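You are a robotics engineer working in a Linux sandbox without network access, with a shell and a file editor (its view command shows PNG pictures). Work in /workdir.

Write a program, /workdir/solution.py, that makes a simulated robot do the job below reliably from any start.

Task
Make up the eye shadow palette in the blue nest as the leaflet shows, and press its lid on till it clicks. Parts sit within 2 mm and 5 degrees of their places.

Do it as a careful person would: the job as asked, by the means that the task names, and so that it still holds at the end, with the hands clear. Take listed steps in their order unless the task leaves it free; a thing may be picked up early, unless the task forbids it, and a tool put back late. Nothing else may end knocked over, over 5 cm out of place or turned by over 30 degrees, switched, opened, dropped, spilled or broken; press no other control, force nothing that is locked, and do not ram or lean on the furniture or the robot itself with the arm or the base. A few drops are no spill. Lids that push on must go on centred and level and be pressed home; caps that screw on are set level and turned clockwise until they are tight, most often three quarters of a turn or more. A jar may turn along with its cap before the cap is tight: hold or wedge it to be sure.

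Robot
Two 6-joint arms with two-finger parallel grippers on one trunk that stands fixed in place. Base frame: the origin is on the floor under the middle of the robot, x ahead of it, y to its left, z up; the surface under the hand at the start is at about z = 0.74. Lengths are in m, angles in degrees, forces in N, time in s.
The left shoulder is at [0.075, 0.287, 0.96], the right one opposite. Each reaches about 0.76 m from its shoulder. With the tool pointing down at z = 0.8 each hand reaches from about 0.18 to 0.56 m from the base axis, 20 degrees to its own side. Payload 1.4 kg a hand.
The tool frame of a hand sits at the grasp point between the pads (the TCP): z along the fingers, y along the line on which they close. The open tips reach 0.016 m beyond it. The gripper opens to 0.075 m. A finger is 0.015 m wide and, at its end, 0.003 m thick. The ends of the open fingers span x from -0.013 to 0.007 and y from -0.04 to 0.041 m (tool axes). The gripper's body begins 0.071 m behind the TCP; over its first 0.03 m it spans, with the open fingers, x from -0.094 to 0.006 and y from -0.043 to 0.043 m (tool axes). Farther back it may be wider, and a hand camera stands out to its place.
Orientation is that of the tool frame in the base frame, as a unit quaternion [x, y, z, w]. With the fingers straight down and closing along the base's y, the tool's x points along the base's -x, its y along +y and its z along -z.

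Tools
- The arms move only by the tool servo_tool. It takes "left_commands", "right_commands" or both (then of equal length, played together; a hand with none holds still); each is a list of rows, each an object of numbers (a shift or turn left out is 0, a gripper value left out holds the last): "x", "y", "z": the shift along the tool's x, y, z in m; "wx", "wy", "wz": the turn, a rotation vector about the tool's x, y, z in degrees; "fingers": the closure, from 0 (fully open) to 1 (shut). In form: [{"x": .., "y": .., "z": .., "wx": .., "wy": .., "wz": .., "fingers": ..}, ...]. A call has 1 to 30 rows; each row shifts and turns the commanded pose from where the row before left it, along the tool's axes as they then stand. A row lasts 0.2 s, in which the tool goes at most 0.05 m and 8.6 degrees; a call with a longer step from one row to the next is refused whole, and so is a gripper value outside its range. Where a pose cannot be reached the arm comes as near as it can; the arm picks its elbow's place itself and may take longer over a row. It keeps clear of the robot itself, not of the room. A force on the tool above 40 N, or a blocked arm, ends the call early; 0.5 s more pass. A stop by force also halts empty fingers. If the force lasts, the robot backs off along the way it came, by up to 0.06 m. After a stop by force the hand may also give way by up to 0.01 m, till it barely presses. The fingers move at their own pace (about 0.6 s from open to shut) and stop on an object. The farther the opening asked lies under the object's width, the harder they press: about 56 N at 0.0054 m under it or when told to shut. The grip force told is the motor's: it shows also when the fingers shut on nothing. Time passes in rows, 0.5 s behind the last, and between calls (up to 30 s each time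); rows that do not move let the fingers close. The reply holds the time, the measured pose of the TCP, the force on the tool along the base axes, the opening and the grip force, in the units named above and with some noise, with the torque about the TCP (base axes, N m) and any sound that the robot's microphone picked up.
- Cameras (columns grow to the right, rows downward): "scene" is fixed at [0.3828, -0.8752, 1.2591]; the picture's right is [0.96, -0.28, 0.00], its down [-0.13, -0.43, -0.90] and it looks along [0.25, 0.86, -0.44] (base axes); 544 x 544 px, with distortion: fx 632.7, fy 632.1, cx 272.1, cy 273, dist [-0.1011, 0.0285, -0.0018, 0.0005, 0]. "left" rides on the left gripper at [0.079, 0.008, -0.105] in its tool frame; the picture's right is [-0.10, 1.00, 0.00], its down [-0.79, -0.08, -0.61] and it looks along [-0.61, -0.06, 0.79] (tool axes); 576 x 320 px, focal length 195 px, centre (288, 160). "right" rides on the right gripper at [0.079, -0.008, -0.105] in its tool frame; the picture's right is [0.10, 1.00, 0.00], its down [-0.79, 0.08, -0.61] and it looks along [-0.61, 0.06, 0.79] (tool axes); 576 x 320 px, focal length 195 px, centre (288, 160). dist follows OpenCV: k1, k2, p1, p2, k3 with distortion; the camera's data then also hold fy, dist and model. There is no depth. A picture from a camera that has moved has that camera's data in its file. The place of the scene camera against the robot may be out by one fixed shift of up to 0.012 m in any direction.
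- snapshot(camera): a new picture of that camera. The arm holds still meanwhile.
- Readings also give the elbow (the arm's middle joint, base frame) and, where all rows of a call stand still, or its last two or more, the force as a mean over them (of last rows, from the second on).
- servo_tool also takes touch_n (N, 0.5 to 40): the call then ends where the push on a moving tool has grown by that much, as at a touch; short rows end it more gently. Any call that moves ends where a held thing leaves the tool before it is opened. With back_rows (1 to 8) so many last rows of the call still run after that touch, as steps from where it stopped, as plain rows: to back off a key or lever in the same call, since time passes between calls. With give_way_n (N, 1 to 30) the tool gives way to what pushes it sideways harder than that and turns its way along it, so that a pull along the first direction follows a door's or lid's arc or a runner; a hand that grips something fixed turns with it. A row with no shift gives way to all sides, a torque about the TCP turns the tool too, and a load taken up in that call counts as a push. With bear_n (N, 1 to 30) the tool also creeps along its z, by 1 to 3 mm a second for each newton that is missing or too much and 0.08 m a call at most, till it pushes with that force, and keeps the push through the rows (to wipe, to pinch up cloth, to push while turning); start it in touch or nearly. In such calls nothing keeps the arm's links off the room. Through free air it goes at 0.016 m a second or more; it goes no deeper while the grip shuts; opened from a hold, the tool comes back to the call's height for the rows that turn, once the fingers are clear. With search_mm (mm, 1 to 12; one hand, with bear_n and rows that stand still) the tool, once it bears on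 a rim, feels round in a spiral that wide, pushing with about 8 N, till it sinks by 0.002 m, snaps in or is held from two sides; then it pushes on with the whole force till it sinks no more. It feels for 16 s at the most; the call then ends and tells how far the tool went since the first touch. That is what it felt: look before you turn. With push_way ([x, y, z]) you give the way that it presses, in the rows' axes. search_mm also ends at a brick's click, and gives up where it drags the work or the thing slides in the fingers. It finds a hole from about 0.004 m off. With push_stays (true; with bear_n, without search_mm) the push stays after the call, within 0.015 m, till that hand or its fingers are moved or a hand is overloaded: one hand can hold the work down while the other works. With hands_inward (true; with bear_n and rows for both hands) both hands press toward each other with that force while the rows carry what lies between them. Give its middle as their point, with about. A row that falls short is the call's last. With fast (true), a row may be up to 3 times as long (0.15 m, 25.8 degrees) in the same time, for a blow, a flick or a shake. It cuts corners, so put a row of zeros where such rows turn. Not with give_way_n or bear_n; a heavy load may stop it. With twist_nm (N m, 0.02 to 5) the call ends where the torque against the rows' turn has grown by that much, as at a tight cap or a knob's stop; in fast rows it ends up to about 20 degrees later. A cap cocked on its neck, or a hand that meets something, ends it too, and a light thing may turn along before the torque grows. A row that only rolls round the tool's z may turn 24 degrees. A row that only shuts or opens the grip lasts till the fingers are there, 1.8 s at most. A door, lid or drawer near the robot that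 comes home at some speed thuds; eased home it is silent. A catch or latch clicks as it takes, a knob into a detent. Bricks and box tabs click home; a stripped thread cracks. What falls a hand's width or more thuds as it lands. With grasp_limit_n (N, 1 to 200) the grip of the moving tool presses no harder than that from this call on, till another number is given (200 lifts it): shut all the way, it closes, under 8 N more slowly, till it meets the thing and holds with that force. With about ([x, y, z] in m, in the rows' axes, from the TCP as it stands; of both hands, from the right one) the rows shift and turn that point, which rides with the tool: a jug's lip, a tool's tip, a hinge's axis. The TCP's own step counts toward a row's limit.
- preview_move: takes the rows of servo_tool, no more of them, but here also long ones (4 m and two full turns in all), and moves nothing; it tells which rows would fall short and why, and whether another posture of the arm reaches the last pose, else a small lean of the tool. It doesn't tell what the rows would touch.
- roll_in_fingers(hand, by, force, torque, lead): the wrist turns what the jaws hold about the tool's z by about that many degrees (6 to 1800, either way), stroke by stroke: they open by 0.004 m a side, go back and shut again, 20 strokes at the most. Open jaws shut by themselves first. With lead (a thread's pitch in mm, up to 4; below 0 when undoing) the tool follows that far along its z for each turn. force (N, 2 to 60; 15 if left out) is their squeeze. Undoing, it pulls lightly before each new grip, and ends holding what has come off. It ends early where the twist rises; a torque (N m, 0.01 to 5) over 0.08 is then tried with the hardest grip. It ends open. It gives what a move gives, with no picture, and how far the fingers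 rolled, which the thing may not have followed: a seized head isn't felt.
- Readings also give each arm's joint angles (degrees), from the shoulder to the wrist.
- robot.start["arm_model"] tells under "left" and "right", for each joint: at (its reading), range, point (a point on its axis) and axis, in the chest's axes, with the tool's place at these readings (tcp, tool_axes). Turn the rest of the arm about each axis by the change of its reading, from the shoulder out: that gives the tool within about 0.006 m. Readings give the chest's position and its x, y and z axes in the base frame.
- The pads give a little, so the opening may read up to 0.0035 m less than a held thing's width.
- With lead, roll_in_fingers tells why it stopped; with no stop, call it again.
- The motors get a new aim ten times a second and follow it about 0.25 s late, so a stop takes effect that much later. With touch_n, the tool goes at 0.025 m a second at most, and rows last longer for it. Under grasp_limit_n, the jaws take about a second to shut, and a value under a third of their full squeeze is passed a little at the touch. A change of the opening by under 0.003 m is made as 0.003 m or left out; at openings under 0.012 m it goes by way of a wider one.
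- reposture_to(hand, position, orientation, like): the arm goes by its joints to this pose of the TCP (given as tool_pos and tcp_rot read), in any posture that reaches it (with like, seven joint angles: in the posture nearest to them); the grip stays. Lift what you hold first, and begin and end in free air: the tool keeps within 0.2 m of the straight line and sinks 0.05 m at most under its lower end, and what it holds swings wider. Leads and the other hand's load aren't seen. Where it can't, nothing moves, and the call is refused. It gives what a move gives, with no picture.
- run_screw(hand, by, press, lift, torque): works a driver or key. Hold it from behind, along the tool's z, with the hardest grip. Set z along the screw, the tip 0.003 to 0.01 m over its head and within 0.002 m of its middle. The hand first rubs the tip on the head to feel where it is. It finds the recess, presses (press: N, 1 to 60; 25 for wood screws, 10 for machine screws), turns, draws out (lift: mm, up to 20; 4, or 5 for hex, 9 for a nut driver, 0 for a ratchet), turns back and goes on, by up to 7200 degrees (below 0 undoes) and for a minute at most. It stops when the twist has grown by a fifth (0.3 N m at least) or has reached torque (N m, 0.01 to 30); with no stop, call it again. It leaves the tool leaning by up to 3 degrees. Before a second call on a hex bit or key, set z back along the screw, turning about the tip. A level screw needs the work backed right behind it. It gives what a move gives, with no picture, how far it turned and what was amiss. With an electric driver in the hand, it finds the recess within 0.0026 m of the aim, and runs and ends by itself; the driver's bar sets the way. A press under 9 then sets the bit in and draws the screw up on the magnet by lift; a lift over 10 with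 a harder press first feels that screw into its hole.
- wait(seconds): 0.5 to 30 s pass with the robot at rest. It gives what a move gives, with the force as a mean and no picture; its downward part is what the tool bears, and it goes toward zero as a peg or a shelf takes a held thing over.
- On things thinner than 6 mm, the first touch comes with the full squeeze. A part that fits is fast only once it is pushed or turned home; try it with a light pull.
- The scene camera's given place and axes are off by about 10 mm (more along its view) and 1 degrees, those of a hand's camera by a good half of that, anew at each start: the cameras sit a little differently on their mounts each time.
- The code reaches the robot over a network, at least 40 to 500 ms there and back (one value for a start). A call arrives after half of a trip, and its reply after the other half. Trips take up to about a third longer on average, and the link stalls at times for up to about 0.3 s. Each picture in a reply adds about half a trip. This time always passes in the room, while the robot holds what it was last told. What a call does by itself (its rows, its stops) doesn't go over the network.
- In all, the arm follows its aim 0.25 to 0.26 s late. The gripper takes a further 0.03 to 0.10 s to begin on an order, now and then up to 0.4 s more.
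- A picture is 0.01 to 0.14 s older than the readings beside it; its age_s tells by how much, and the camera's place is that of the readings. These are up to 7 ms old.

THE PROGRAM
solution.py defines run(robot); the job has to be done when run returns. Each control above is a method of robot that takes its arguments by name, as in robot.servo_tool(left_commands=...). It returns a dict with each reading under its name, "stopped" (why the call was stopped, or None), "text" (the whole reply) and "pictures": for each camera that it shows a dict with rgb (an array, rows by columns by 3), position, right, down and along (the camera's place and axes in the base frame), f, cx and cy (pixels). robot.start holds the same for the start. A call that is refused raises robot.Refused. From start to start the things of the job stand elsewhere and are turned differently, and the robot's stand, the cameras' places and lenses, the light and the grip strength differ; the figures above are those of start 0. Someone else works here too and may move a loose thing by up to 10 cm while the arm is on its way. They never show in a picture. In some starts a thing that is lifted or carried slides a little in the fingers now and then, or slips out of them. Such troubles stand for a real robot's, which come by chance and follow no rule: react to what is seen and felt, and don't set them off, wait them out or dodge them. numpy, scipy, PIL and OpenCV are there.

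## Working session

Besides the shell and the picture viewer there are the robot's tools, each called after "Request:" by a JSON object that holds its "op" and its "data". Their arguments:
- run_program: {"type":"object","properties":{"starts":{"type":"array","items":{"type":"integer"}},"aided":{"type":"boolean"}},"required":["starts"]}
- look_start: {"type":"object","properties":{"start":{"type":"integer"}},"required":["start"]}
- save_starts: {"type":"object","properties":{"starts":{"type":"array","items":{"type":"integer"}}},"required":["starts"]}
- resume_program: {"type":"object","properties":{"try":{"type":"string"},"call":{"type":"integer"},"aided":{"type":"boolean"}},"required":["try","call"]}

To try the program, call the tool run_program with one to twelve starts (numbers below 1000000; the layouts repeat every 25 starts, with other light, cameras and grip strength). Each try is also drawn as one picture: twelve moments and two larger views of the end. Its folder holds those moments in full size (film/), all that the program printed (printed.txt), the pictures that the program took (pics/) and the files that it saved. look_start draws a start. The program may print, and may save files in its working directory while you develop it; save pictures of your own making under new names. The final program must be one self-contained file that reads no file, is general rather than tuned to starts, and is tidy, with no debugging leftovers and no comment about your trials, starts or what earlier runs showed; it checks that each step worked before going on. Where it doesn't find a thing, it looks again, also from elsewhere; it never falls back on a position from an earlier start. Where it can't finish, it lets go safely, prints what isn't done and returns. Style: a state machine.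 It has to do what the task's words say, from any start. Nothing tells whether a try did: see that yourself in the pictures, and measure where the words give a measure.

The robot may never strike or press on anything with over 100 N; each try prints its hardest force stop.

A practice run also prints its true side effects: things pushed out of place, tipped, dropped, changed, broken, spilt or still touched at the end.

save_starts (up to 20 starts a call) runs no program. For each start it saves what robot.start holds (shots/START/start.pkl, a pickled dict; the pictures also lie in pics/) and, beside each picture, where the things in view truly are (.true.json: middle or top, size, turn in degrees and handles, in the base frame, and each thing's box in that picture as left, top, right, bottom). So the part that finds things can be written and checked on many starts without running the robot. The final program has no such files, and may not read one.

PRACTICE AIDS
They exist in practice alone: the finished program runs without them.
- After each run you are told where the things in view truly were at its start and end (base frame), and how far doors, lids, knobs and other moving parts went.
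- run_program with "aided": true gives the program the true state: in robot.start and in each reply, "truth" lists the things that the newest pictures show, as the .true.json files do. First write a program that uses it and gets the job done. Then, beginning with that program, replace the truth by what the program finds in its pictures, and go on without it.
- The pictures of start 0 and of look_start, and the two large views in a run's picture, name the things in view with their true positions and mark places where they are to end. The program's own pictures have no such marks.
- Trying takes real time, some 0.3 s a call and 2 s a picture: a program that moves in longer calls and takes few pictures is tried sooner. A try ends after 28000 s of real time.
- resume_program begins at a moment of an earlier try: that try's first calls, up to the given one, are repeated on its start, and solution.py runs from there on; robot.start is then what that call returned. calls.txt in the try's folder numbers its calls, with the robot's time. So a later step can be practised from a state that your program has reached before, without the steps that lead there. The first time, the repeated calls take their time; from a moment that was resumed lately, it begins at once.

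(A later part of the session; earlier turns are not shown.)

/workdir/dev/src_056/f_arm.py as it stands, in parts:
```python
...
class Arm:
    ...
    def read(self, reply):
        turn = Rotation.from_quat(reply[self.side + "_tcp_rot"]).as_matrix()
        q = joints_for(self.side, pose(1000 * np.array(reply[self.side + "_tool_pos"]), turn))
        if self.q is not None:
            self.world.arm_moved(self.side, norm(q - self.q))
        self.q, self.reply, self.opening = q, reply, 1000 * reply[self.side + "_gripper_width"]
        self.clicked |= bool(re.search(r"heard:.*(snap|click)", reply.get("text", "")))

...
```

Request:
{"op": "run_program", "data": {"starts": [424,400,402,404,406,409,411,413,415,417,419,422]}}

```text
start 424: the program ran to its end; ended at 742 s after 361 calls; force stops 0; side effects: none; picture: runs/056_start424/film.png
truly, at the start (base frame, m): palette nest middle [0.395, 0.053, 0.748], turned -24.0 degrees; palette case middle [0.48, 0.39, 0.757], turned -111.0 degrees; palette insert middle [0.563, 0.358, 0.757], turned -111.0 degrees; eye shadow pan middle [0.584, -0.229, 0.756], turned -96.0 degrees; eye shadow pan middle [0.577, -0.297, 0.756], turned -96.0 degrees; eye shadow pan middle [0.57, -0.364, 0.756], turned -96.0 degrees; eye shadow pan middle [0.505, -0.221, 0.756], turned -96.0 degrees; eye shadow pan middle [0.498, -0.289, 0.756], turned -96.0 degrees; eye shadow pan middle [0.491, -0.356, 0.756], turned -96.0 degrees; shadow applicator middle [0.413, -0.28, 0.756], turned -96.0 degrees; palette lid middle [0.645, 0.327, 0.757], turned -111.0 degrees; yellow t-shirt middle [0.31, -0.686, 0.775], its own corners (two of the hem, then the upper outer ends) [[0.305, -0.767, 0.742], [0.287,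 -0.691, 0.741], [0.408, -0.67, 0.741], [0.237, -0.747, 0.743]], the middle of its top edge [0.362, -0.594, 0.742], 17% lying open; gift box middle [0.19, 0.74, 0.885], turned 0.0 degrees; second palette tray middle [0.493, -0.288, 0.746], turned -96.0 degrees; small parcel middle [0.4, 0.8, 0.9], turned 0.0 degrees; first palette tray middle [0.563, 0.358, 0.75], turned -111.0 degrees
truly, at the end (base frame, m): palette nest middle [0.395, 0.053, 0.748], turned -24.0 degrees; palette case middle [0.398, 0.061, 0.757], turned 155.0 degrees; palette insert middle [0.399, 0.061, 0.761], turned -25.0 degrees; eye shadow pan middle [0.413, 0.061, 0.765], turned 155.0 degrees; eye shadow pan middle [0.342, 0.094, 0.765], turned 155.0 degrees; eye shadow pan middle [0.46, 0.04, 0.765], turned -25.0 degrees; eye shadow pan middle [0.366, 0.083, 0.765], turned 155.0 degrees; eye shadow pan middle [0.437, 0.051, 0.765], turned -25.0 degrees; eye shadow pan middle [0.389, 0.072, 0.765], turned -25.0 degrees; shadow applicator middle [0.393, 0.046, 0.765], turned 155.0 degrees; palette lid middle [0.398, 0.061, 0.767], turned 156.0 degrees; second palette tray middle [0.493, -0.288, 0.746], turned -96.0 degrees; first palette tray middle [0.563, 0.358, 0.75], turned -111.0 degrees; yellow t-shirt middle [0.31, -0.686, 0.775], its own corners (two of the hem, then the upper outer ends) [[0.305, -0.767, 0.742], [0.287, -0.691, 0.741], [0.408, -0.67, 0.741], [0.237, -0.747, 0.743]], the middle of its top edge [0.362, -0.594, 0.742], 17% lying open; gift box middle [0.19, 0.74, 0.885], turned 0.0 degrees; small parcel middle [0.4, 0.8, 0.9], turned 0.0 degrees
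The palette is made up, and its lid has clicked.

start 400: the program ran to its end; ended at 779 s after 396 calls; force stops 0; side effects: none; picture: runs/056_start400/film.png
truly, at the start (base frame, m): palette nest middle [0.453, 0.017, 0.748], turned 25.0 degrees; palette case middle [0.41, 0.376, 0.757], turned -88.0 degrees; palette insert middle [0.498, 0.379, 0.757], turned -88.0 degrees; eye shadow pan middle [0.64, -0.218, 0.756], turned -92.0 degrees; eye shadow pan middle [0.638, -0.286, 0.756], turned -92.0 degrees; eye shadow pan middle [0.636, -0.354, 0.756], turned -92.0 degrees; eye shadow pan middle [0.56, -0.216, 0.756], turned -92.0 degrees; eye shadow pan middle [0.558, -0.284, 0.756], turned -92.0 degrees; eye shadow pan middle [0.556, -0.352, 0.756], turned -92.0 degrees; shadow applicator middle [0.473, -0.281, 0.756], turned -92.0 degrees; palette lid middle [0.586, 0.383, 0.757], turned -88.0 degrees; yellow t-shirt middle [0.31, -0.586, 0.775], its own corners (two of the hem, then the upper outer ends) [[0.305, -0.667, 0.742], [0.287, -0.591, 0.741], [0.408, -0.57, 0.741], [0.237, -0.647, 0.743]], the middle of its top edge [0.362, -0.494, 0.742], 17% lying open; first palette tray middle [0.498, 0.379, 0.75], turned -88.0 degrees; second palette tray middle [0.553, -0.284, 0.746], turned -92.0 degrees
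truly, at the end (base frame, m): palette nest middle [0.453, 0.017, 0.748], turned 25.0 degrees; palette case middle [0.45, 0.024, 0.757], turned -154.0 degrees; palette insert middle [0.45, 0.024, 0.761], turned 26.0 degrees; eye shadow pan middle [0.459, 0.036, 0.765], turned 26.0 degrees; eye shadow pan middle [0.389, 0.001, 0.765], turned 26.0 degrees; eye shadow pan middle [0.505, 0.058, 0.765], turned 26.0 degrees; eye shadow pan middle [0.412, 0.013, 0.765], turned -154.0 degrees; eye shadow pan middle [0.482, 0.047, 0.765], turned -154.0 degrees; eye shadow pan middle [0.434, 0.024, 0.765], turned -154.0 degrees; shadow applicator middle [0.457, 0.011, 0.765], turned -154.0 degrees; palette lid middle [0.45, 0.024, 0.767], turned 25.0 degrees; yellow t-shirt middle [0.31, -0.586, 0.775], its own corners (two of the hem, then the upper outer ends) [[0.305, -0.667, 0.742], [0.287, -0.591, 0.741], [0.408, -0.57, 0.741], [0.237, -0.647, 0.743]], the middle of its top edge [0.362, -0.494, 0.742], 17% lying open; first palette tray middle [0.498, 0.379, 0.75], turned -88.0 degrees; second palette tray middle [0.553, -0.284, 0.746], turned -92.0 degrees
The palette is made up, and its lid has clicked.

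start 402: the program ran to its end; ended at 744 s after 339 calls; force stops 0; side effects: none; picture: runs/056_start402/film.png
truly, at the start (base frame, m): palette nest middle [0.397, 0.038, 0.748], turned -102.0 degrees; palette case middle [0.46, 0.411, 0.757], turned -109.0 degrees; palette insert middle [0.544, 0.382, 0.757], turned -109.0 degrees; eye shadow pan middle [0.61, -0.244, 0.756], turned -89.0 degrees; eye shadow pan middle [0.611, -0.312, 0.756], turned -89.0 degrees; eye shadow pan middle [0.613, -0.38, 0.756], turned -89.0 degrees; eye shadow pan middle [0.53, -0.245, 0.756], turned -89.0 degrees; eye shadow pan middle [0.531, -0.313, 0.756], turned -89.0 degrees; eye shadow pan middle [0.533, -0.381, 0.756], turned -89.0 degrees; shadow applicator middle [0.446, -0.315, 0.756], turned -89.0 degrees; palette lid middle [0.627, 0.353, 0.757], turned -109.0 degrees; yellow t-shirt middle [0.31, -0.686, 0.775], its own corners (two of the hem, then the upper outer ends) [[0.305, -0.767, 0.742], [0.287, -0.691, 0.741], [0.408, -0.67, 0.741], [0.237, -0.747, 0.743]], the middle of its top edge [0.362, -0.594, 0.742], 17% lying open; gift box middle [0.19, 0.74, 0.885], turned 0.0 degrees; gift box lid middle [0.19, 0.817, 0.977], turned to 110.0 degrees (shut 0.0, open 115.0); second palette tray middle [0.526, -0.313, 0.746], turned -89.0 degrees; small parcel middle [0.4, 0.8, 0.9], turned 0.0 degrees
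truly, at the end (base frame, m): palette nest middle [0.397, 0.038, 0.748], turned -102.0 degrees; palette case middle [0.405, 0.036, 0.757], turned 79.0 degrees; palette insert middle [0.405, 0.036, 0.761], turned -101.0 degrees; eye shadow pan middle [0.41, 0.022, 0.765], turned -102.0 degrees; eye shadow pan middle [0.425, 0.099, 0.765], turned -101.0 degrees; eye shadow pan middle [0.399, -0.03, 0.765], turned -101.0 degrees; eye shadow pan middle [0.419, 0.073, 0.765], turned 79.0 degrees; eye shadow pan middle [0.405, -0.003, 0.765], turned -101.0 degrees; eye shadow pan middle [0.414, 0.048, 0.765], turned -101.0 degrees; shadow applicator middle [0.39, 0.04, 0.765], turned -101.0 degrees; palette lid middle [0.405, 0.036, 0.767], turned -102.0 degrees; first palette tray middle [0.544, 0.382, 0.75], turned -109.0 degrees; second palette tray middle [0.527, -0.313, 0.746], turned -89.0 degrees; yellow t-shirt middle [0.31, -0.686, 0.775], its own corners (two of the hem, then the upper outer ends) [[0.305, -0.767, 0.742], [0.287, -0.691, 0.741], [0.408, -0.67, 0.741], [0.237, -0.747, 0.743]], the middle of its top edge [0.362, -0.594, 0.742], 17% lying open; gift box middle [0.19, 0.74, 0.885], turned 0.0 degrees; small parcel middle [0.4, 0.8, 0.9], turned 0.0 degrees
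truly, parts that move: gift box lid turns from 0 (shut) to 115 (open) degrees: 110 at the start, 110 to 110 on the way, 110 at the end
The palette is made up, and its lid has clicked.

start 404: the program ran to its end; ended at 756 s after 396 calls; force stops 0; side effects: none; picture: runs/056_start404/film.png
truly, at the start (base frame, m): palette nest middle [0.384, -0.093, 0.748], turned -175.0 degrees; palette case middle [0.455, 0.262, 0.757], turned -75.0 degrees; palette insert middle [0.54, 0.284, 0.757], turned -75.0 degrees; eye shadow pan middle [0.607, -0.286, 0.756], turned -80.0 degrees; eye shadow pan middle [0.619, -0.353, 0.756], turned -80.0 degrees; eye shadow pan middle [0.631, -0.42, 0.756], turned -80.0 degrees; eye shadow pan middle [0.529, -0.3, 0.756], turned -80.0 degrees; eye shadow pan middle [0.54, -0.367, 0.756], turned -80.0 degrees; eye shadow pan middle [0.552, -0.434, 0.756], turned -80.0 degrees; shadow applicator middle [0.456, -0.381, 0.756], turned -80.0 degrees; palette lid middle [0.625, 0.307, 0.757], turned -75.0 degrees; yellow t-shirt middle [0.31, -0.736, 0.775], its own corners (two of the hem, then the upper outer ends) [[0.305, -0.817, 0.742], [0.287, -0.741, 0.741], [0.408, -0.72, 0.741], [0.237, -0.797, 0.743]], the middle of its top edge [0.362, -0.644, 0.742], 17% lying open; second palette tray middle [0.535, -0.368, 0.746], turned -80.0 degrees; first palette tray middle [0.54, 0.284, 0.75], turned -75.0 degrees
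truly, at the end (base frame, m): palette nest middle [0.384, -0.093, 0.748], turned -175.0 degrees; palette case middle [0.385, -0.101, 0.757], turned 5.0 degrees; palette insert middle [0.385, -0.101, 0.761], turned -176.0 degrees; eye shadow pan middle [0.373, -0.11, 0.765], turned 4.0 degrees; eye shadow pan middle [0.451, -0.104, 0.765], turned 4.0 degrees; eye shadow pan middle [0.321, -0.114, 0.765], turned 4.0 degrees; eye shadow pan middle [0.425, -0.106, 0.765], turned -176.0 degrees; eye shadow pan middle [0.347, -0.112, 0.765], turned -176.0 degrees; eye shadow pan middle [0.399, -0.107, 0.765], turned 4.0 degrees; shadow applicator middle [0.385, -0.086, 0.765], turned 4.0 degrees; palette lid middle [0.385, -0.101, 0.767], turned 5.0 degrees; second palette tray middle [0.535, -0.368, 0.746], turned -80.0 degrees; gift box middle [0.19, 0.69, 0.885], turned 0.0 degrees; first palette tray middle [0.54, 0.284, 0.75], turned -75.0 degrees; small parcel middle [0.4, 0.75, 0.9], turned 0.0 degrees; yellow t-shirt middle [0.31, -0.736, 0.775], its own corners (two of the hem, then the upper outer ends) [[0.305, -0.817, 0.742], [0.287, -0.741, 0.741], [0.408, -0.72, 0.741], [0.237, -0.797, 0.743]], the middle of its top edge [0.362, -0.644, 0.742], 17% lying open
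The palette is made up, and its lid has clicked.

start 406: the program ran to its end; ended at 911 s after 445 calls; force stops 0; side effects: none; picture: runs/056_start406/film.png
truly, at the start (base frame, m): palette nest middle [0.432, -0.075, 0.748], turned -37.0 degrees; palette case middle [0.485, 0.386, 0.757], turned -106.0 degrees; palette insert middle [0.569, 0.362, 0.757], turned -106.0 degrees; eye shadow pan middle [0.633, -0.311, 0.756], turned -91.0 degrees; eye shadow pan middle [0.631, -0.379, 0.756], turned -91.0 degrees; eye shadow pan middle [0.629, -0.447, 0.756], turned -91.0 degrees; eye shadow pan middle [0.553, -0.309, 0.756], turned -91.0 degrees; eye shadow pan middle [0.551, -0.377, 0.756], turned -91.0 degrees; eye shadow pan middle [0.549, -0.445, 0.756], turned -91.0 degrees; shadow applicator middle [0.466, -0.375, 0.756], turned -91.0 degrees; palette lid middle [0.653, 0.337, 0.757], turned -106.0 degrees; yellow t-shirt middle [0.31, -0.686, 0.775], its own corners (two of the hem, then the upper outer ends) [[0.305, -0.767, 0.742], [0.287, -0.691, 0.741], [0.408, -0.67, 0.741], [0.237, -0.747, 0.743]], the middle of its top edge [0.362, -0.594, 0.742], 17% lying open; gift box middle [0.19, 0.74, 0.885], turned 0.0 degrees; first palette tray middle [0.569, 0.362, 0.75], turned -106.0 degrees; second palette tray middle [0.546, -0.377, 0.746], turned -91.0 degrees; small parcel middle [0.4, 0.8, 0.9], turned 0.0 degrees
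truly, at the end (base frame, m): palette nest middle [0.432, -0.075, 0.748], turned -37.0 degrees; palette case middle [0.437, -0.068, 0.757], turned 143.0 degrees; palette insert middle [0.437, -0.069, 0.761], turned -37.0 degrees; eye shadow pan middle [0.452, -0.071, 0.765], turned -37.0 degrees; eye shadow pan middle [0.39, -0.024, 0.765], turned -37.0 degrees; eye shadow pan middle [0.494, -0.102, 0.765], turned -37.0 degrees; eye shadow pan middle [0.411, -0.039, 0.765], turned 143.0 degrees; eye shadow pan middle [0.473, -0.086, 0.765], turned 143.0 degrees; eye shadow pan middle [0.431, -0.055, 0.765], turned -37.0 degrees; shadow applicator middle [0.428, -0.08, 0.765], turned 143.0 degrees; palette lid middle [0.437, -0.068, 0.767], turned -37.0 degrees; second palette tray middle [0.546, -0.377, 0.746], turned -91.0 degrees; first palette tray middle [0.569, 0.362, 0.75], turned -106.0 degrees; yellow t-shirt middle [0.31, -0.686, 0.775], its own corners (two of the hem, then the upper outer ends) [[0.305, -0.767, 0.742], [0.287, -0.691, 0.741], [0.408, -0.67, 0.741], [0.237, -0.747, 0.743]], the middle of its top edge [0.362, -0.594, 0.742], 17% lying open; small parcel middle [0.4, 0.8, 0.9], turned 0.0 degrees
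truly, parts that move: gift box lid turns from 0 (shut) to 115 (open) degrees: 110 at the start, 110 to 110 on the way, 110 at the end
The palette is made up, and its lid has clicked.

start 409: the program ran to its end; ended at 789 s after 384 calls; force stops 0; side effects: none; picture: runs/056_start409/film.png
truly, at the start (base frame, m): palette nest middle [0.472, -0.095, 0.748], turned 131.0 degrees; palette case middle [0.407, 0.196, 0.757], turned -74.0 degrees; palette insert middle [0.492, 0.22, 0.757], turned -74.0 degrees; eye shadow pan middle [0.632, -0.296, 0.756], turned -93.0 degrees; eye shadow pan middle [0.628, -0.364, 0.756], turned -93.0 degrees; eye shadow pan middle [0.624, -0.432, 0.756], turned -93.0 degrees; eye shadow pan middle [0.552, -0.292, 0.756], turned -93.0 degrees; eye shadow pan middle [0.548, -0.36, 0.756], turned -93.0 degrees; eye shadow pan middle [0.544, -0.427, 0.756], turned -93.0 degrees; shadow applicator middle [0.463, -0.354, 0.756], turned -93.0 degrees; palette lid middle [0.577, 0.244, 0.757], turned -74.0 degrees; first palette tray middle [0.492, 0.22, 0.75], turned -74.0 degrees; yellow t-shirt middle [0.31, -0.736, 0.775], its own corners (two of the hem, then the upper outer ends) [[0.305, -0.817, 0.742], [0.287, -0.741, 0.741], [0.408, -0.72, 0.741], [0.237, -0.797, 0.743]], the middle of its top edge [0.362, -0.644, 0.742], 17% lying open; second palette tray middle [0.543, -0.359, 0.746], turned -93.0 degrees
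truly, at the end (base frame, m): palette nest middle [0.472, -0.095, 0.748], turned 131.0 degrees; palette case middle [0.465, -0.101, 0.757], turned -49.0 degrees; palette insert middle [0.465, -0.101, 0.761], turned 131.0 degrees; eye shadow pan middle [0.451, -0.096, 0.765], turned -49.0 degrees; eye shadow pan middle [0.502, -0.154, 0.765], turned -49.0 degrees; eye shadow pan middle [0.416, -0.057, 0.765], turned -48.0 degrees; eye shadow pan middle [0.485, -0.135, 0.765], turned 131.0 degrees; eye shadow pan middle [0.434, -0.077, 0.765], turned -49.0 degrees; eye shadow pan middle [0.468, -0.116, 0.765], turned -49.0 degrees; shadow applicator middle [0.476, -0.091, 0.765], turned -49.0 degrees; palette lid middle [0.465, -0.101, 0.767], turned -49.0 degrees; second palette tray middle [0.543, -0.359, 0.746], turned -93.0 degrees; first palette tray middle [0.492, 0.22, 0.75], turned -74.0 degrees; gift box middle [0.19, 0.69, 0.885], turned 0.0 degrees; small parcel middle [0.4, 0.75, 0.9], turned 0.0 degrees; yellow t-shirt middle [0.31, -0.736, 0.775], its own corners (two of the hem, then the upper outer ends) [[0.305, -0.817, 0.742], [0.287, -0.741, 0.741], [0.408, -0.72, 0.741], [0.237, -0.797, 0.743]], the middle of its top edge [0.362, -0.644, 0.742], 17% lying open
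truly, parts that move: gift box lid turns from 0 (shut) to 115 (open) degrees: 110 at the start, 110 to 110 on the way, 110 at the end
The palette is made up, and its lid has clicked.

start 411: the program ran to its end; ended at 791 s after 362 calls; force stops 0; side effects: none; picture: runs/056_start411/film.png
truly, at the start (base frame, m): palette nest middle [0.426, 0.096, 0.748], turned 151.0 degrees; palette case middle [0.443, 0.456, 0.757], turned -95.0 degrees; palette insert middle [0.53, 0.448, 0.757], turned -95.0 degrees; eye shadow pan middle [0.614, -0.197, 0.756], turned -95.0 degrees; eye shadow pan middle [0.608, -0.264, 0.756], turned -95.0 degrees; eye shadow pan middle [0.601, -0.332, 0.756], turned -95.0 degrees; eye shadow pan middle [0.535, -0.189, 0.756], turned -95.0 degrees; eye shadow pan middle [0.528, -0.257, 0.756], turned -95.0 degrees; eye shadow pan middle [0.522, -0.324, 0.756], turned -95.0 degrees; shadow applicator middle [0.444, -0.249, 0.756], turned -95.0 degrees; palette lid middle [0.618, 0.441, 0.757], turned -95.0 degrees; yellow t-shirt middle [0.31, -0.586, 0.775], its own corners (two of the hem, then the upper outer ends) [[0.305, -0.667, 0.742], [0.287, -0.591, 0.741], [0.408, -0.57, 0.741], [0.237, -0.647, 0.743]], the middle of its top edge [0.362, -0.494, 0.742], 17% lying open; second palette tray middle [0.523, -0.256, 0.746], turned -95.0 degrees
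truly, at the end (base frame, m): palette nest middle [0.426, 0.096, 0.748], turned 151.0 degrees; palette case middle [0.422, 0.089, 0.757], turned 151.0 degrees; palette insert middle [0.422, 0.089, 0.761], turned 151.0 degrees; eye shadow pan middle [0.407, 0.089, 0.765], turned -29.0 degrees; eye shadow pan middle [0.476, 0.052, 0.765], turned -29.0 degrees; eye shadow pan middle [0.362, 0.115, 0.765], turned -28.0 degrees; eye shadow pan middle [0.453, 0.064, 0.765], turned 151.0 degrees; eye shadow pan middle [0.385, 0.102, 0.765], turned -29.0 degrees; eye shadow pan middle [0.43, 0.078, 0.765], turned -29.0 degrees; shadow applicator middle [0.43, 0.103, 0.765], turned 151.0 degrees; palette lid middle [0.422, 0.089, 0.767], turned 151.0 degrees; yellow t-shirt middle [0.31, -0.586, 0.775], its own corners (two of the hem, then the upper outer ends) [[0.305, -0.667, 0.742], [0.287, -0.591, 0.741], [0.408, -0.57, 0.741], [0.237, -0.647, 0.743]], the middle of its top edge [0.362, -0.494, 0.742], 17% lying open; first palette tray middle [0.53, 0.448, 0.75], turned -95.0 degrees; second palette tray middle [0.523, -0.256, 0.746], turned -95.0 degrees
The palette is made up, and its lid has clicked.

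start 413: the program ran to its end; ended at 731 s after 340 calls; force stops 0; side effects: none; picture: runs/056_start413/film.png
truly, at the start (base frame, m): palette nest middle [0.399, 0.009, 0.748], turned -139.0 degrees; palette case middle [0.424, 0.363, 0.757], turned -97.0 degrees; palette insert middle [0.511, 0.352, 0.757], turned -97.0 degrees; eye shadow pan middle [0.576, -0.248, 0.756], turned -89.0 degrees; eye shadow pan middle [0.578, -0.316, 0.756], turned -89.0 degrees; eye shadow pan middle [0.58, -0.384, 0.756], turned -89.0 degrees; eye shadow pan middle [0.496, -0.25, 0.756], turned -89.0 degrees; eye shadow pan middle [0.498, -0.318, 0.756], turned -89.0 degrees; eye shadow pan middle [0.5, -0.386, 0.756], turned -89.0 degrees; shadow applicator middle [0.413, -0.32, 0.756], turned -89.0 degrees; palette lid middle [0.598, 0.341, 0.757], turned -97.0 degrees; yellow t-shirt middle [0.31, -0.686, 0.775], its own corners (two of the hem, then the upper outer ends) [[0.305, -0.767, 0.742], [0.287, -0.691, 0.741], [0.408, -0.67, 0.741], [0.237, -0.747, 0.743]], the middle of its top edge [0.362, -0.594, 0.742], 17% lying open; second palette tray middle [0.493, -0.318, 0.746], turned -89.0 degrees
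truly, at the end (base frame, m): palette nest middle [0.4, 0.009, 0.748], turned -139.0 degrees; palette case middle [0.405, 0.003, 0.757], turned 41.0 degrees; palette insert middle [0.405, 0.002, 0.761], turned -139.0 degrees; eye shadow pan middle [0.4, -0.011, 0.765], turned 41.0 degrees; eye shadow pan middle [0.459, 0.039, 0.765], turned 40.0 degrees; eye shadow pan middle [0.361, -0.045, 0.765], turned -139.0 degrees; eye shadow pan middle [0.44, 0.023, 0.765], turned -139.0 degrees; eye shadow pan middle [0.381, -0.028, 0.765], turned -140.0 degrees; eye shadow pan middle [0.42, 0.005, 0.765], turned -139.0 degrees; shadow applicator middle [0.395, 0.015, 0.765], turned -139.0 degrees; palette lid middle [0.405, 0.003, 0.767], turned 41.0 degrees; second palette tray middle [0.493, -0.318, 0.746], turned -89.0 degrees; first palette tray middle [0.511, 0.352, 0.75], turned -97.0 degrees; yellow t-shirt middle [0.31, -0.686, 0.775], its own corners (two of the hem, then the upper outer ends) [[0.305, -0.767, 0.742], [0.287, -0.691, 0.741], [0.408, -0.67, 0.741], [0.237, -0.747, 0.743]], the middle of its top edge [0.362, -0.594, 0.742], 17% lying open; gift box middle [0.19, 0.74, 0.885], turned 0.0 degrees
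The palette is made up, and its lid has clicked.

start 415: the program ran to its end; ended at 887 s after 464 calls; force stops 0; side effects: none; picture: runs/056_start415/film.png
truly, at the start (base frame, m): palette nest middle [0.479, 0.05, 0.748], turned -113.0 degrees; palette case middle [0.444, 0.373, 0.757], turned -105.0 degrees; palette insert middle [0.529, 0.351, 0.757], turned -105.0 degrees; eye shadow pan middle [0.632, -0.269, 0.756], turned -100.0 degrees; eye shadow pan middle [0.62, -0.336, 0.756], turned -100.0 degrees; eye shadow pan middle [0.608, -0.403, 0.756], turned -100.0 degrees; eye shadow pan middle [0.553, -0.256, 0.756], turned -100.0 degrees; eye shadow pan middle [0.541, -0.323, 0.756], turned -100.0 degrees; eye shadow pan middle [0.53, -0.39, 0.756], turned -100.0 degrees; shadow applicator middle [0.458, -0.308, 0.756], turned -100.0 degrees; palette lid middle [0.614, 0.329, 0.757], turned -105.0 degrees; gift box middle [0.19, 0.74, 0.885], turned 0.0 degrees; yellow t-shirt middle [0.31, -0.686, 0.775], its own corners (two of the hem, then the upper outer ends) [[0.305, -0.767, 0.742], [0.287, -0.691, 0.741], [0.408, -0.67, 0.741], [0.237, -0.747, 0.743]], the middle of its top edge [0.362, -0.594, 0.742], 17% lying open; first palette tray middle [0.529, 0.351, 0.75], turned -105.0 degrees; gift box lid middle [0.19, 0.817, 0.977], turned to 110.0 degrees (shut 0.0, open 115.0); small parcel middle [0.4, 0.8, 0.9], turned 0.0 degrees
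truly, at the end (base frame, m): palette nest middle [0.479, 0.051, 0.748], turned -113.0 degrees; palette case middle [0.487, 0.047, 0.757], turned 67.0 degrees; palette insert middle [0.486, 0.047, 0.761], turned -113.0 degrees; eye shadow pan middle [0.487, 0.033, 0.765], turned -113.0 degrees; eye shadow pan middle [0.518, 0.104, 0.765], turned 67.0 degrees; eye shadow pan middle [0.467, -0.016, 0.765], turned -113.0 degrees; eye shadow pan middle [0.508, 0.08, 0.765], turned 67.0 degrees; eye shadow pan middle [0.477, 0.009, 0.765], turned 67.0 degrees; eye shadow pan middle [0.498, 0.057, 0.765], turned 67.0 degrees; shadow applicator middle [0.471, 0.052, 0.765], turned 67.0 degrees; palette lid middle [0.487, 0.047, 0.767], turned -113.0 degrees; second palette tray middle [0.536, -0.322, 0.746], turned -100.0 degrees; first palette tray middle [0.529, 0.351, 0.75], turned -105.0 degrees; yellow t-shirt middle [0.31, -0.686, 0.775], its own corners (two of the hem, then the upper outer ends) [[0.305, -0.767, 0.742], [0.287, -0.691, 0.741], [0.408, -0.67, 0.741], [0.237, -0.747, 0.743]], the middle of its top edge [0.362, -0.594, 0.742], 17% lying open; gift box middle [0.19, 0.74, 0.885], turned 0.0 degrees; small parcel middle [0.4, 0.8, 0.9], turned 0.0 degrees
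truly, parts that move: gift box lid turns from 0 (shut) to 115 (open) degrees: 110 at the start, 110 to 110 on the way, 110 at the end
The insert left the fingers.
The palette is made up, and its lid has clicked.

start 417: the program ran to its end; ended at 699 s after 382 calls; force stops 0; side effects: none; picture: runs/056_start417/film.png
truly, at the start (base frame, m): palette nest middle [0.444, 0.046, 0.748], turned -25.0 degrees; palette case middle [0.413, 0.355, 0.757], turned -74.0 degrees; palette insert middle [0.497, 0.38, 0.757], turned -74.0 degrees; eye shadow pan middle [0.622, -0.211, 0.756], turned -88.0 degrees; eye shadow pan middle [0.624, -0.279, 0.756], turned -88.0 degrees; eye shadow pan middle [0.626, -0.347, 0.756], turned -88.0 degrees; eye shadow pan middle [0.542, -0.214, 0.756], turned -88.0 degrees; eye shadow pan middle [0.544, -0.282, 0.756], turned -88.0 degrees; eye shadow pan middle [0.546, -0.35, 0.756], turned -88.0 degrees; shadow applicator middle [0.459, -0.284, 0.756], turned -88.0 degrees; palette lid middle [0.582, 0.405, 0.757], turned -74.0 degrees; yellow t-shirt middle [0.31, -0.586, 0.775], its own corners (two of the hem, then the upper outer ends) [[0.305, -0.667, 0.742], [0.287, -0.591, 0.741], [0.408, -0.57, 0.741], [0.237, -0.647, 0.743]], the middle of its top edge [0.362, -0.494, 0.742], 17% lying open; first palette tray middle [0.497, 0.38, 0.75], turned -74.0 degrees; second palette tray middle [0.539, -0.282, 0.746], turned -88.0 degrees
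truly, at the end (base frame, m): palette nest middle [0.444, 0.046, 0.748], turned -25.0 degrees; palette case middle [0.448, 0.054, 0.757], turned -25.0 degrees; palette insert middle [0.447, 0.054, 0.761], turned -25.0 degrees; eye shadow pan middle [0.463, 0.055, 0.765], turned -25.0 degrees; eye shadow pan middle [0.392, 0.088, 0.765], turned -25.0 degrees; eye shadow pan middle [0.51, 0.033, 0.765], turned -25.0 degrees; eye shadow pan middle [0.416, 0.077, 0.765], turned -25.0 degrees; eye shadow pan middle [0.486, 0.044, 0.765], turned -25.0 degrees; eye shadow pan middle [0.439, 0.066, 0.765], turned -25.0 degrees; shadow applicator middle [0.44, 0.04, 0.765], turned 155.0 degrees; palette lid middle [0.448, 0.054, 0.767], turned 154.0 degrees; yellow t-shirt middle [0.31, -0.586, 0.775], its own corners (two of the hem, then the upper outer ends) [[0.305, -0.667, 0.742], [0.287, -0.591, 0.741], [0.408, -0.57, 0.741], [0.237, -0.647, 0.743]], the middle of its top edge [0.362, -0.494, 0.742], 17% lying open; first palette tray middle [0.497, 0.38, 0.75], turned -74.0 degrees; second palette tray middle [0.539, -0.282, 0.746], turned -88.0 degrees
The palette is made up, and its lid has clicked.

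start 419: the program ran to its end; ended at 706 s after 332 calls; force stops 0; side effects: none; picture: runs/056_start419/film.png
truly, at the start (base frame, m): palette nest middle [0.413, 0.055, 0.748], turned -165.0 degrees; palette case middle [0.469, 0.462, 0.757], turned -115.0 degrees; palette insert middle [0.548, 0.425, 0.757], turned -115.0 degrees; eye shadow pan middle [0.608, -0.203, 0.756], turned -86.0 degrees; eye shadow pan middle [0.613, -0.271, 0.756], turned -86.0 degrees; eye shadow pan middle [0.618, -0.339, 0.756], turned -86.0 degrees; eye shadow pan middle [0.528, -0.209, 0.756], turned -86.0 degrees; eye shadow pan middle [0.533, -0.277, 0.756], turned -86.0 degrees; eye shadow pan middle [0.538, -0.345, 0.756], turned -86.0 degrees; shadow applicator middle [0.448, -0.283, 0.756], turned -86.0 degrees; palette lid middle [0.628, 0.388, 0.757], turned -115.0 degrees; yellow t-shirt middle [0.31, -0.636, 0.775], its own corners (two of the hem, then the upper outer ends) [[0.305, -0.717, 0.742], [0.287, -0.641, 0.741], [0.408, -0.62, 0.741], [0.237, -0.697, 0.743]], the middle of its top edge [0.362, -0.544, 0.742], 17% lying open; gift box middle [0.19, 0.79, 0.885], turned 0.0 degrees; first palette tray middle [0.548, 0.425, 0.75], turned -115.0 degrees; second palette tray middle [0.528, -0.277, 0.746], turned -86.0 degrees; gift box lid middle [0.19, 0.867, 0.977], turned to 110.0 degrees (shut 0.0, open 115.0)
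truly, at the end (base frame, m): palette nest middle [0.413, 0.055, 0.748], turned -165.0 degrees; palette case middle [0.416, 0.047, 0.757], turned -165.0 degrees; palette insert middle [0.416, 0.046, 0.761], turned -165.0 degrees; eye shadow pan middle [0.405, 0.036, 0.766], turned 15.0 degrees; eye shadow pan middle [0.48, 0.057, 0.765], turned 16.0 degrees; eye shadow pan middle [0.355, 0.022, 0.766], turned 15.0 degrees; eye shadow pan middle [0.456, 0.05, 0.765], turned 14.0 degrees; eye shadow pan middle [0.38, 0.03, 0.766], turned -165.0 degrees; eye shadow pan middle [0.43, 0.043, 0.765], turned -165.0 degrees; shadow applicator middle [0.412, 0.062, 0.765], turned -165.0 degrees; palette lid middle [0.416, 0.047, 0.767], turned -165.0 degrees; yellow t-shirt middle [0.31, -0.636, 0.775], its own corners (two of the hem, then the upper outer ends) [[0.305, -0.717, 0.742], [0.287, -0.641, 0.741], [0.408, -0.62, 0.741], [0.237, -0.697, 0.743]], the middle of its top edge [0.362, -0.544, 0.742], 17% lying open; second palette tray middle [0.528, -0.277, 0.746], turned -86.0 degrees; first palette tray middle [0.548, 0.425, 0.75], turned -115.0 degrees; gift box middle [0.19, 0.79, 0.885], turned 0.0 degrees
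truly, parts that move: gift box lid turns from 0 (shut) to 115 (open) degrees: 110 at the start, 110 to 110 on the way, 110 at the end
The insert left the fingers.
The palette is made up, and its lid has clicked.

start 422: the program ran to its end; ended at 745 s after 334 calls; force stops 0; side effects: none; picture: runs/056_start422/film.png
truly, at the start (base frame, m): palette nest middle [0.384, -0.03, 0.748], turned -1.0 degrees; palette case middle [0.431, 0.206, 0.757], turned -91.0 degrees; palette insert middle [0.519, 0.204, 0.757], turned -91.0 degrees; eye shadow pan middle [0.61, -0.289, 0.756], turned -96.0 degrees; eye shadow pan middle [0.604, -0.357, 0.756], turned -96.0 degrees; eye shadow pan middle [0.597, -0.425, 0.756], turned -96.0 degrees; eye shadow pan middle [0.531, -0.282, 0.756], turned -96.0 degrees; eye shadow pan middle [0.524, -0.349, 0.756], turned -96.0 degrees; eye shadow pan middle [0.517, -0.417, 0.756], turned -96.0 degrees; shadow applicator middle [0.439, -0.341, 0.756], turned -96.0 degrees; palette lid middle [0.607, 0.202, 0.757], turned -91.0 degrees; gift box middle [0.19, 0.69, 0.885], turned 0.0 degrees; yellow t-shirt middle [0.31, -0.736, 0.775], its own corners (two of the hem, then the upper outer ends) [[0.305, -0.817, 0.742], [0.287, -0.741, 0.741], [0.408, -0.72, 0.741], [0.237, -0.797, 0.743]], the middle of its top edge [0.362, -0.644, 0.742], 17% lying open; small parcel middle [0.4, 0.75, 0.9], turned 0.0 degrees; gift box lid middle [0.19, 0.767, 0.977], turned to 110.0 degrees (shut 0.0, open 115.0); first palette tray middle [0.519, 0.204, 0.75], turned -91.0 degrees
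truly, at the end (base frame, m): palette nest middle [0.384, -0.03, 0.748], turned -1.0 degrees; palette case middle [0.384, -0.022, 0.757], turned 179.0 degrees; palette insert middle [0.383, -0.022, 0.761], turned -1.0 degrees; eye shadow pan middle [0.397, -0.015, 0.766], turned -1.0 degrees; eye shadow pan middle [0.318, -0.014, 0.766], turned -1.0 degrees; eye shadow pan middle [0.448, -0.016, 0.766], turned -1.0 degrees; eye shadow pan middle [0.345, -0.014, 0.766], turned 179.0 degrees; eye shadow pan middle [0.422, -0.015, 0.765], turned 179.0 degrees; eye shadow pan middle [0.371, -0.015, 0.766], turned 179.0 degrees; shadow applicator middle [0.383, -0.038, 0.765], turned 179.0 degrees; palette lid middle [0.384, -0.022, 0.767], turned 179.0 degrees; second palette tray middle [0.519, -0.349, 0.746], turned -96.0 degrees; gift box middle [0.19, 0.69, 0.885], turned 0.0 degrees; first palette tray middle [0.519, 0.204, 0.75], turned -91.0 degrees; small parcel middle [0.4, 0.75, 0.9], turned 0.0 degrees; gift box lid middle [0.19, 0.767, 0.977], turned to 110.0 degrees (shut 0.0, open 115.0)
truly, parts that move: gift box lid turns from 0 (shut) to 115 (open) degrees: 110 at the start, 110 to 110 on the way, 110 at the end
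The palette is made up, and its lid has clicked.
```

```bash
cd /workdir && cmp solution.py dev/solution_056.py && echo same; head -c 2500 dev/meas48.py; echo ...; tail -25 dev/meas48.py; ls runs/056_start424 runs/056_start424/film; for d in runs/056_*; do echo $d $(cat $d/printed.txt | tr '\n' '|'); done
```

```text
same
import numpy as np
# nest, case, insert, six pans (order as reported), applicator, lid: x, y (mm), yaw
D={
200:"453 17 25;450 24 -155;450 23 25;459 35 25;388 2 25;506 58 25;412 13 -155;482 47 -155;435 24 -154;457 9 -154;450 24 25",
201:"409 -7 -50;415 -2 130;415 -2 -49;429 -7 -50;378 52 -49;462 -47 -49;395 32 131;446 -27 131;412 12 131;402 -11 131;415 -2 -49",
202:"397 38 -102;405 36 78;405 36 -101;410 23 -101;425 99 -101;399 -29 -101;420 73 78;405 -3 -102;415 48 -102;390 38 -102;405 36 -102",
203:"439 -26 49;433 -21 -131;433 -22 49;436 -8 -131;385 -66 -131;470 32 -131;402 -47 -131;453 12 -131;418 -27 -131;445 -32 -131;433 -21 -131",
204:"384 -93 -175;386 -100 5;386 -100 -176;374 -107 4;451 -101 4;322 -112 4;426 -103 -176;348 -109 -175;400 -105 4;385 -84 5;386 -100 5",
205:"416 9 28;412 15 -152;412 15 28;420 27 28;351 -9 27;467 52 28;375 3 -152;444 40 -152;398 15 -152;420 1 -152;412 15 28",
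206:"432 -75 -37;437 -67 143;437 -67 -37;452 -69 -37;390 -22 -37;493 -100 -37;410 -38 -37;472 -85 143;431 -53 -37;428 -79 143;437 -67 143",
207:"477 -33 -149;481 -39 31;481 -38 -149;474 -51 31;540 -10 -149;429 -78 31;518 -24 32;452 -65 -149;496 -38 -148;473 -25 -149;481 -39 -149",
208:"448 94 156;446 87 156;445 86 156;431 85 -24;502 54 -24;383 106 -24;478 65 156;407 96 -24;455 75 -24;453 100 -24;446 87 -24",
209:"472 -96 131;466 -101 -49;466 -101 131;451 -96 -49;503 -155 -49;418 -57 -49;486 -135 131;434 -77 -49;469 -116 -48;476 -91 -49;466 -101 -49",
210:"413 -19 -42;418 -14 -41;419 -14 -41;433 -17 -42;374 35 -41;472 -51 -42;393 17 139;452 -35 139;413 0 138;408 -25 138;418 -14 -42",
211:"426 96 151;423 89 151;423 89 151;408 89 -29;476 51 -29;363 114 -29;454 64 -29;385 102 -29;431 77 -29;431 102 151;423 89 151"}
def rel(a,b):
    t=np.radians(a[2]);d=b[:2]-a[:2]
    return np.array([np.cos(t)*d[0]+np.sin(t)*d[1],-np.sin(t)*d[0]+np.cos(t)*d[1]]),(b[2]-a[2]+90)%180-90
for s,t in D.items():
    P=np.array([r.split() for r in t.split(';')],float)
    n,c,i=P[:3]; out=[];cols=[]
    for k,p in enumerate(P[1:],1):
        d,a=rel(n,p)
        if 3<=k<=8: col=round(d[0]/26+2.5);cols.append(col);w=(26*(col-2.5),7.9+6.95)
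        elif k==9: w=(0,7.9-15.65)
        else: w=(0,7.9)
        out.append((np.linalg.norm(d-w),abs(a)))
    o=np.array(out);print(s,cols,'worst mm %.1f (part %d) deg %.0f'%(o[:,0].max(),o[:,0].argmax(),o[:,1].max()),np.round(o[:,0],1))
print('against own seat')
for s,t in D.items():
    P=np.array([r.split() for r in t.split(';')],float)
    n,c,i=P[:3]; out...
211:"426 96 151;423 89 151;423 89 151;408 89 -29;476 51 -29;363 114 -29;454 64 -29;385 102 -29;431 77 -29;431 102 151;423 89 151"}
def rel(a,b):
    t=np.radians(a[2]);d=b[:2]-a[:2]
    return np.array([np.cos(t)*d[0]+np.sin(t)*d[1],-np.sin(t)*d[0]+np.cos(t)*d[1]]),(b[2]-a[2]+90)%180-90
for s,t in D.items():
    P=np.array([r.split() for r in t.split(';')],float)
    n,c,i=P[:3]; out=[];cols=[]
    for k,p in enumerate(P[1:],1):
        d,a=rel(n,p)
        if 3<=k<=8: col=round(d[0]/26+2.5);cols.append(col);w=(26*(col-2.5),7.9+6.95)
        elif k==9: w=(0,7.9-15.65)
        else: w=(0,7.9)
        out.append((np.linalg.norm(d-w),abs(a)))
    o=np.array(out);print(s,cols,'worst mm %.1f (part %d) deg %.0f'%(o[:,0].max(),o[:,0].argmax(),o[:,1].max()),np.round(o[:,0],1))
print('against own seat')
for s,t in D.items():
    P=np.array([r.split() for r in t.split(';')],float)
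    n,c,i=P[:3]; out=[]
    yaw=n[2]+np.mean([(p[2]-n[2]+90)%180-90 for p in P[2:10]])
    c=np.r_[c[:2],n[2]];i=np.r_[i[:2],yaw]
    out.append(rel(n,P[1])[0]-(0,7.9));out.append(rel(c,P[2])[0])
    for p in P[3:9]:
        d=rel(i,p)[0];out.append(d-(26*(round(d[0]/26+2.5)-2.5),6.95))
    out.append(rel(i,P[9])[0]-(0,-15.65));out.append(rel(c,P[10])[0])
    o=np.array(out);print(s,'worst %.1f'%np.linalg.norm(o,axis=1).max(),'case',np.round(o[0],1),'insert',np.round(o[1],1),'pans mean',np.round(o[2:8].mean(0),1),'appl',np.round(o[8],1))
runs/056_start424:
calls.txt
film
film.png
pics
printed.txt
solution.py

runs/056_start424/film:
00_0s.png
01_28s.png
02_74s.png
03_101s.png
04_135s.png
05_171s.png
06_230s.png
07_297s.png
08_370s.png
09_466s.png
10_611s.png
11_742s.png
runs/056_start400 The palette is made up, and its lid has clicked.|
runs/056_start402 The palette is made up, and its lid has clicked.|
runs/056_start404 The palette is made up, and its lid has clicked.|
runs/056_start406 The palette is made up, and its lid has clicked.|
runs/056_start409 The palette is made up, and its lid has clicked.|
runs/056_start411 The palette is made up, and its lid has clicked.|
runs/056_start413 The palette is made up, and its lid has clicked.|
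runs/056_start415 The insert left the fingers.|The palette is made up, and its lid has clicked.|
runs/056_start417 The palette is made up, and its lid has clicked.|
runs/056_start419 The insert left the fingers.|The palette is made up, and its lid has clicked.|
runs/056_start422 The palette is made up, and its lid has clicked.|
runs/056_start424 The palette is made up, and its lid has clicked.|
```

```bash
cd /workdir && cat > dev/meas56.py <<'EOF'
D={
424:"395 53 -24;398 61 155;399 61 -25;413 61 155;342 94 155;460 40 -25;366 83 155;437 51 -25;389 72 -25;393 46 155;398 61 156",
400:"453 17 25;450 24 -154;450 24 26;459 36 26;389 1 26;505 58 26;412 13 -154;482 47 -154;434 24 -154;457 11 -154;450 24 25",
402:"397 38 -102;405 36 79;405 36 -101;410 22 -102;425 99 -101;399 -30 -101;419 73 79;405 -3 -101;414 48 -101;390 40 -101;405 36 -102",
404:"384 -93 -175;385 -101 5;385 -101 -176;373 -110 4;451 -104 4;321 -114 4;425 -106 -176;347 -112 -176;399 -107 4;385 -86 4;385 -101 5",
406:"432 -75 -37;437 -68 143;437 -69 -37;452 -71 -37;390 -24 -37;494 -102 -37;411 -39 143;473 -86 143;431 -55 -37;428 -80 143;437 -68 -37",
409:"472 -95 131;465 -101 -49;465 -101 131;451 -96 -49;502 -154 -49;416 -57 -48;485 -135 131;434 -77 -49;468 -116 -49;476 -91 -49;465 -101 -49",
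411:"426 96 151;422 89 151;422 89 151;407 89 -29;476 52 -29;362 115 -28;453 64 151;385 102 -29;430 78 -29;430 103 151;422 89 151",
413:"400 9 -139;405 3 41;405 2 -139;400 -11 41;459 39 40;361 -45 -139;440 23 -139;381 -28 -140;420 5 -139;395 15 -139;405 3 41",
415:"479 51 -113;487 47 67;486 47 -113;487 33 -113;518 104 67;467 -16 -113;508 80 67;477 9 67;498 57 67;471 52 67;487 47 -113",
417:"444 46 -25;448 54 -25;447 54 -25;463 55 -25;392 88 -25;510 33 -25;416 77 -25;486 44 -25;439 66 -25;440 40 155;448 54 154",
419:"413 55 -165;416 47 -165;416 46 -165;405 36 15;480 57 16;355 22 15;456 50 14;380 30 -165;430 43 -165;412 62 -165;416 47 -165",
422:"384 -30 -1;384 -22 179;383 -22 -1;397 -15 -1;318 -14 -1;448 -16 -1;345 -14 179;422 -15 179;371 -15 179;383 -38 179;384 -22 179"}
src=open('/workdir/dev/meas48.py').read()
exec("import numpy as np\n"+src[src.index('def rel'):])
EOF
python dev/meas56.py
python - <<'EOF'
import glob,cv2,numpy as np
ims=[]
for d in sorted(glob.glob('/workdir/runs/056_*')):
    ps=sorted(p for p in glob.glob(d+'/pics/*.png') if 'scene' not in p)
    im=cv2.imread(ps[-1]); cv2.putText(im,d[-3:],(6,24),0,.8,(255,0,255),2); ims.append(im)
cv2.imwrite('/tmp/a.png',np.vstack([np.hstack(ims[i:i+3]) for i in range(0,12,3)]))
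EOF
```

```text
424 [3, 0, 5, 1, 4, 2] worst mm 1.2 (part 8) deg 1 [0.8 1.1 0.3 1.1 0.4 0.8 0.4 0.2 1.2 0.8]
400 [3, 0, 5, 1, 4, 2] worst mm 2.3 (part 3) deg 1 [0.4 0.4 0.5 2.3 0.6 1.2 0.1 1.3 1.3 0.4]
402 [3, 0, 5, 1, 4, 2] worst mm 1.7 (part 4) deg 1 [0.4 0.4 1.2 0.5 1.7 0.6 1.6 0.4 0.7 0.4]
404 [3, 0, 5, 1, 4, 2] worst mm 2.1 (part 3) deg 1 [0.3 0.3 1.3 2.1 0.7 1.8 1.  0.8 1.8 0.3]
406 [3, 0, 5, 1, 4, 2] worst mm 1.4 (part 5) deg 0 [0.7 0.4 0.7 1.  1.2 1.4 1.1 0.5 1.4 0.7]
409 [3, 0, 5, 1, 4, 2] worst mm 2.5 (part 4) deg 1 [1.3 1.3 1.7 1.5 2.5 1.6 2.1 2.  2.1 1.3]
411 [3, 0, 5, 1, 4, 2] worst mm 1.3 (part 7) deg 1 [0.2 0.2 0.5 0.6 0.5 0.1 0.3 1.3 0.3 0.2]
413 [3, 0, 5, 1, 4, 2] worst mm 1.5 (part 3) deg 1 [0.2 1.1 0.3 1.5 0.3 0.9 0.7 1.4 0.2 0.2]
415 [3, 0, 5, 1, 4, 2] worst mm 2.2 (part 8) deg 0 [1.2 1.  0.6 1.  1.4 1.1 0.5 0.3 2.2 1.2]
417 [3, 0, 5, 1, 4, 2] worst mm 1.5 (part 5) deg 1 [1.1 0.9 1.4 1.2 1.3 1.5 1.1 1.2 1.3 1.1]
419 [3, 0, 5, 1, 4, 2] worst mm 2.1 (part 4) deg 1 [1.  1.7 1.5 0.6 2.1 1.7 1.  1.2 1.1 1. ]
422 [3, 0, 5, 1, 4, 2] worst mm 1.5 (part 6) deg 0 [0.2 1.1 0.5 1.3 1.3 0.5 1.5 0.3 0.9 0.2]
against own seat
424 worst 1.4 case [-0.5  0.6] insert [0.9 0.4] pans mean [-0.5 -0.7] appl [ 0.9 -0.5]
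400 worst 1.4 case [ 0.2 -0.3] insert [0. 0.] pans mean [-0.3 -0.3] appl [0.6 0.9]
402 worst 1.0 case [0.3 0.3] insert [-0.  0.] pans mean [-0.2  0.1] appl [-1.   0.2]
404 worst 1.6 case [-0.3  0.2] insert [-0.  0.] pans mean [-0.5  0.9] appl [-1.   0.7]
406 worst 1.6 case [-0.2  0.7] insert [ 0.6 -0.8] pans mean [0.1 0.9] appl [-0.6  1.4]
409 worst 1.3 case [0.1 1.3] insert [ 0. -0.] pans mean [0.1 0.5] appl [0.3 0.8]
411 worst 1.4 case [0.1 0.2] insert [ 0. -0.] pans mean [ 0.  -0.5] appl [-0.2 -0.5]
413 worst 1.2 case [ 0.2 -0.1] insert [0.7 0.8] pans mean [-0.8  0.1] appl [-0.9 -0.7]
415 worst 1.3 case [0.6 1. ] insert [ 0.4 -0.9] pans mean [-0.2  0. ] appl [ 1.3 -0.1]
417 worst 1.4 case [0.2 1. ] insert [-0.9 -0.4] pans mean [0.9 0.6] appl [-0.4  0. ]
419 worst 1.1 case [-0.8  0.6] insert [0.3 1. ] pans mean [ 0.  -0.4] appl [-0.3 -0.8]
422 worst 1.0 case [-0.1  0.1] insert [-1. -0.] pans mean [0.4 0.2] appl [ 0.3 -0.3]
```

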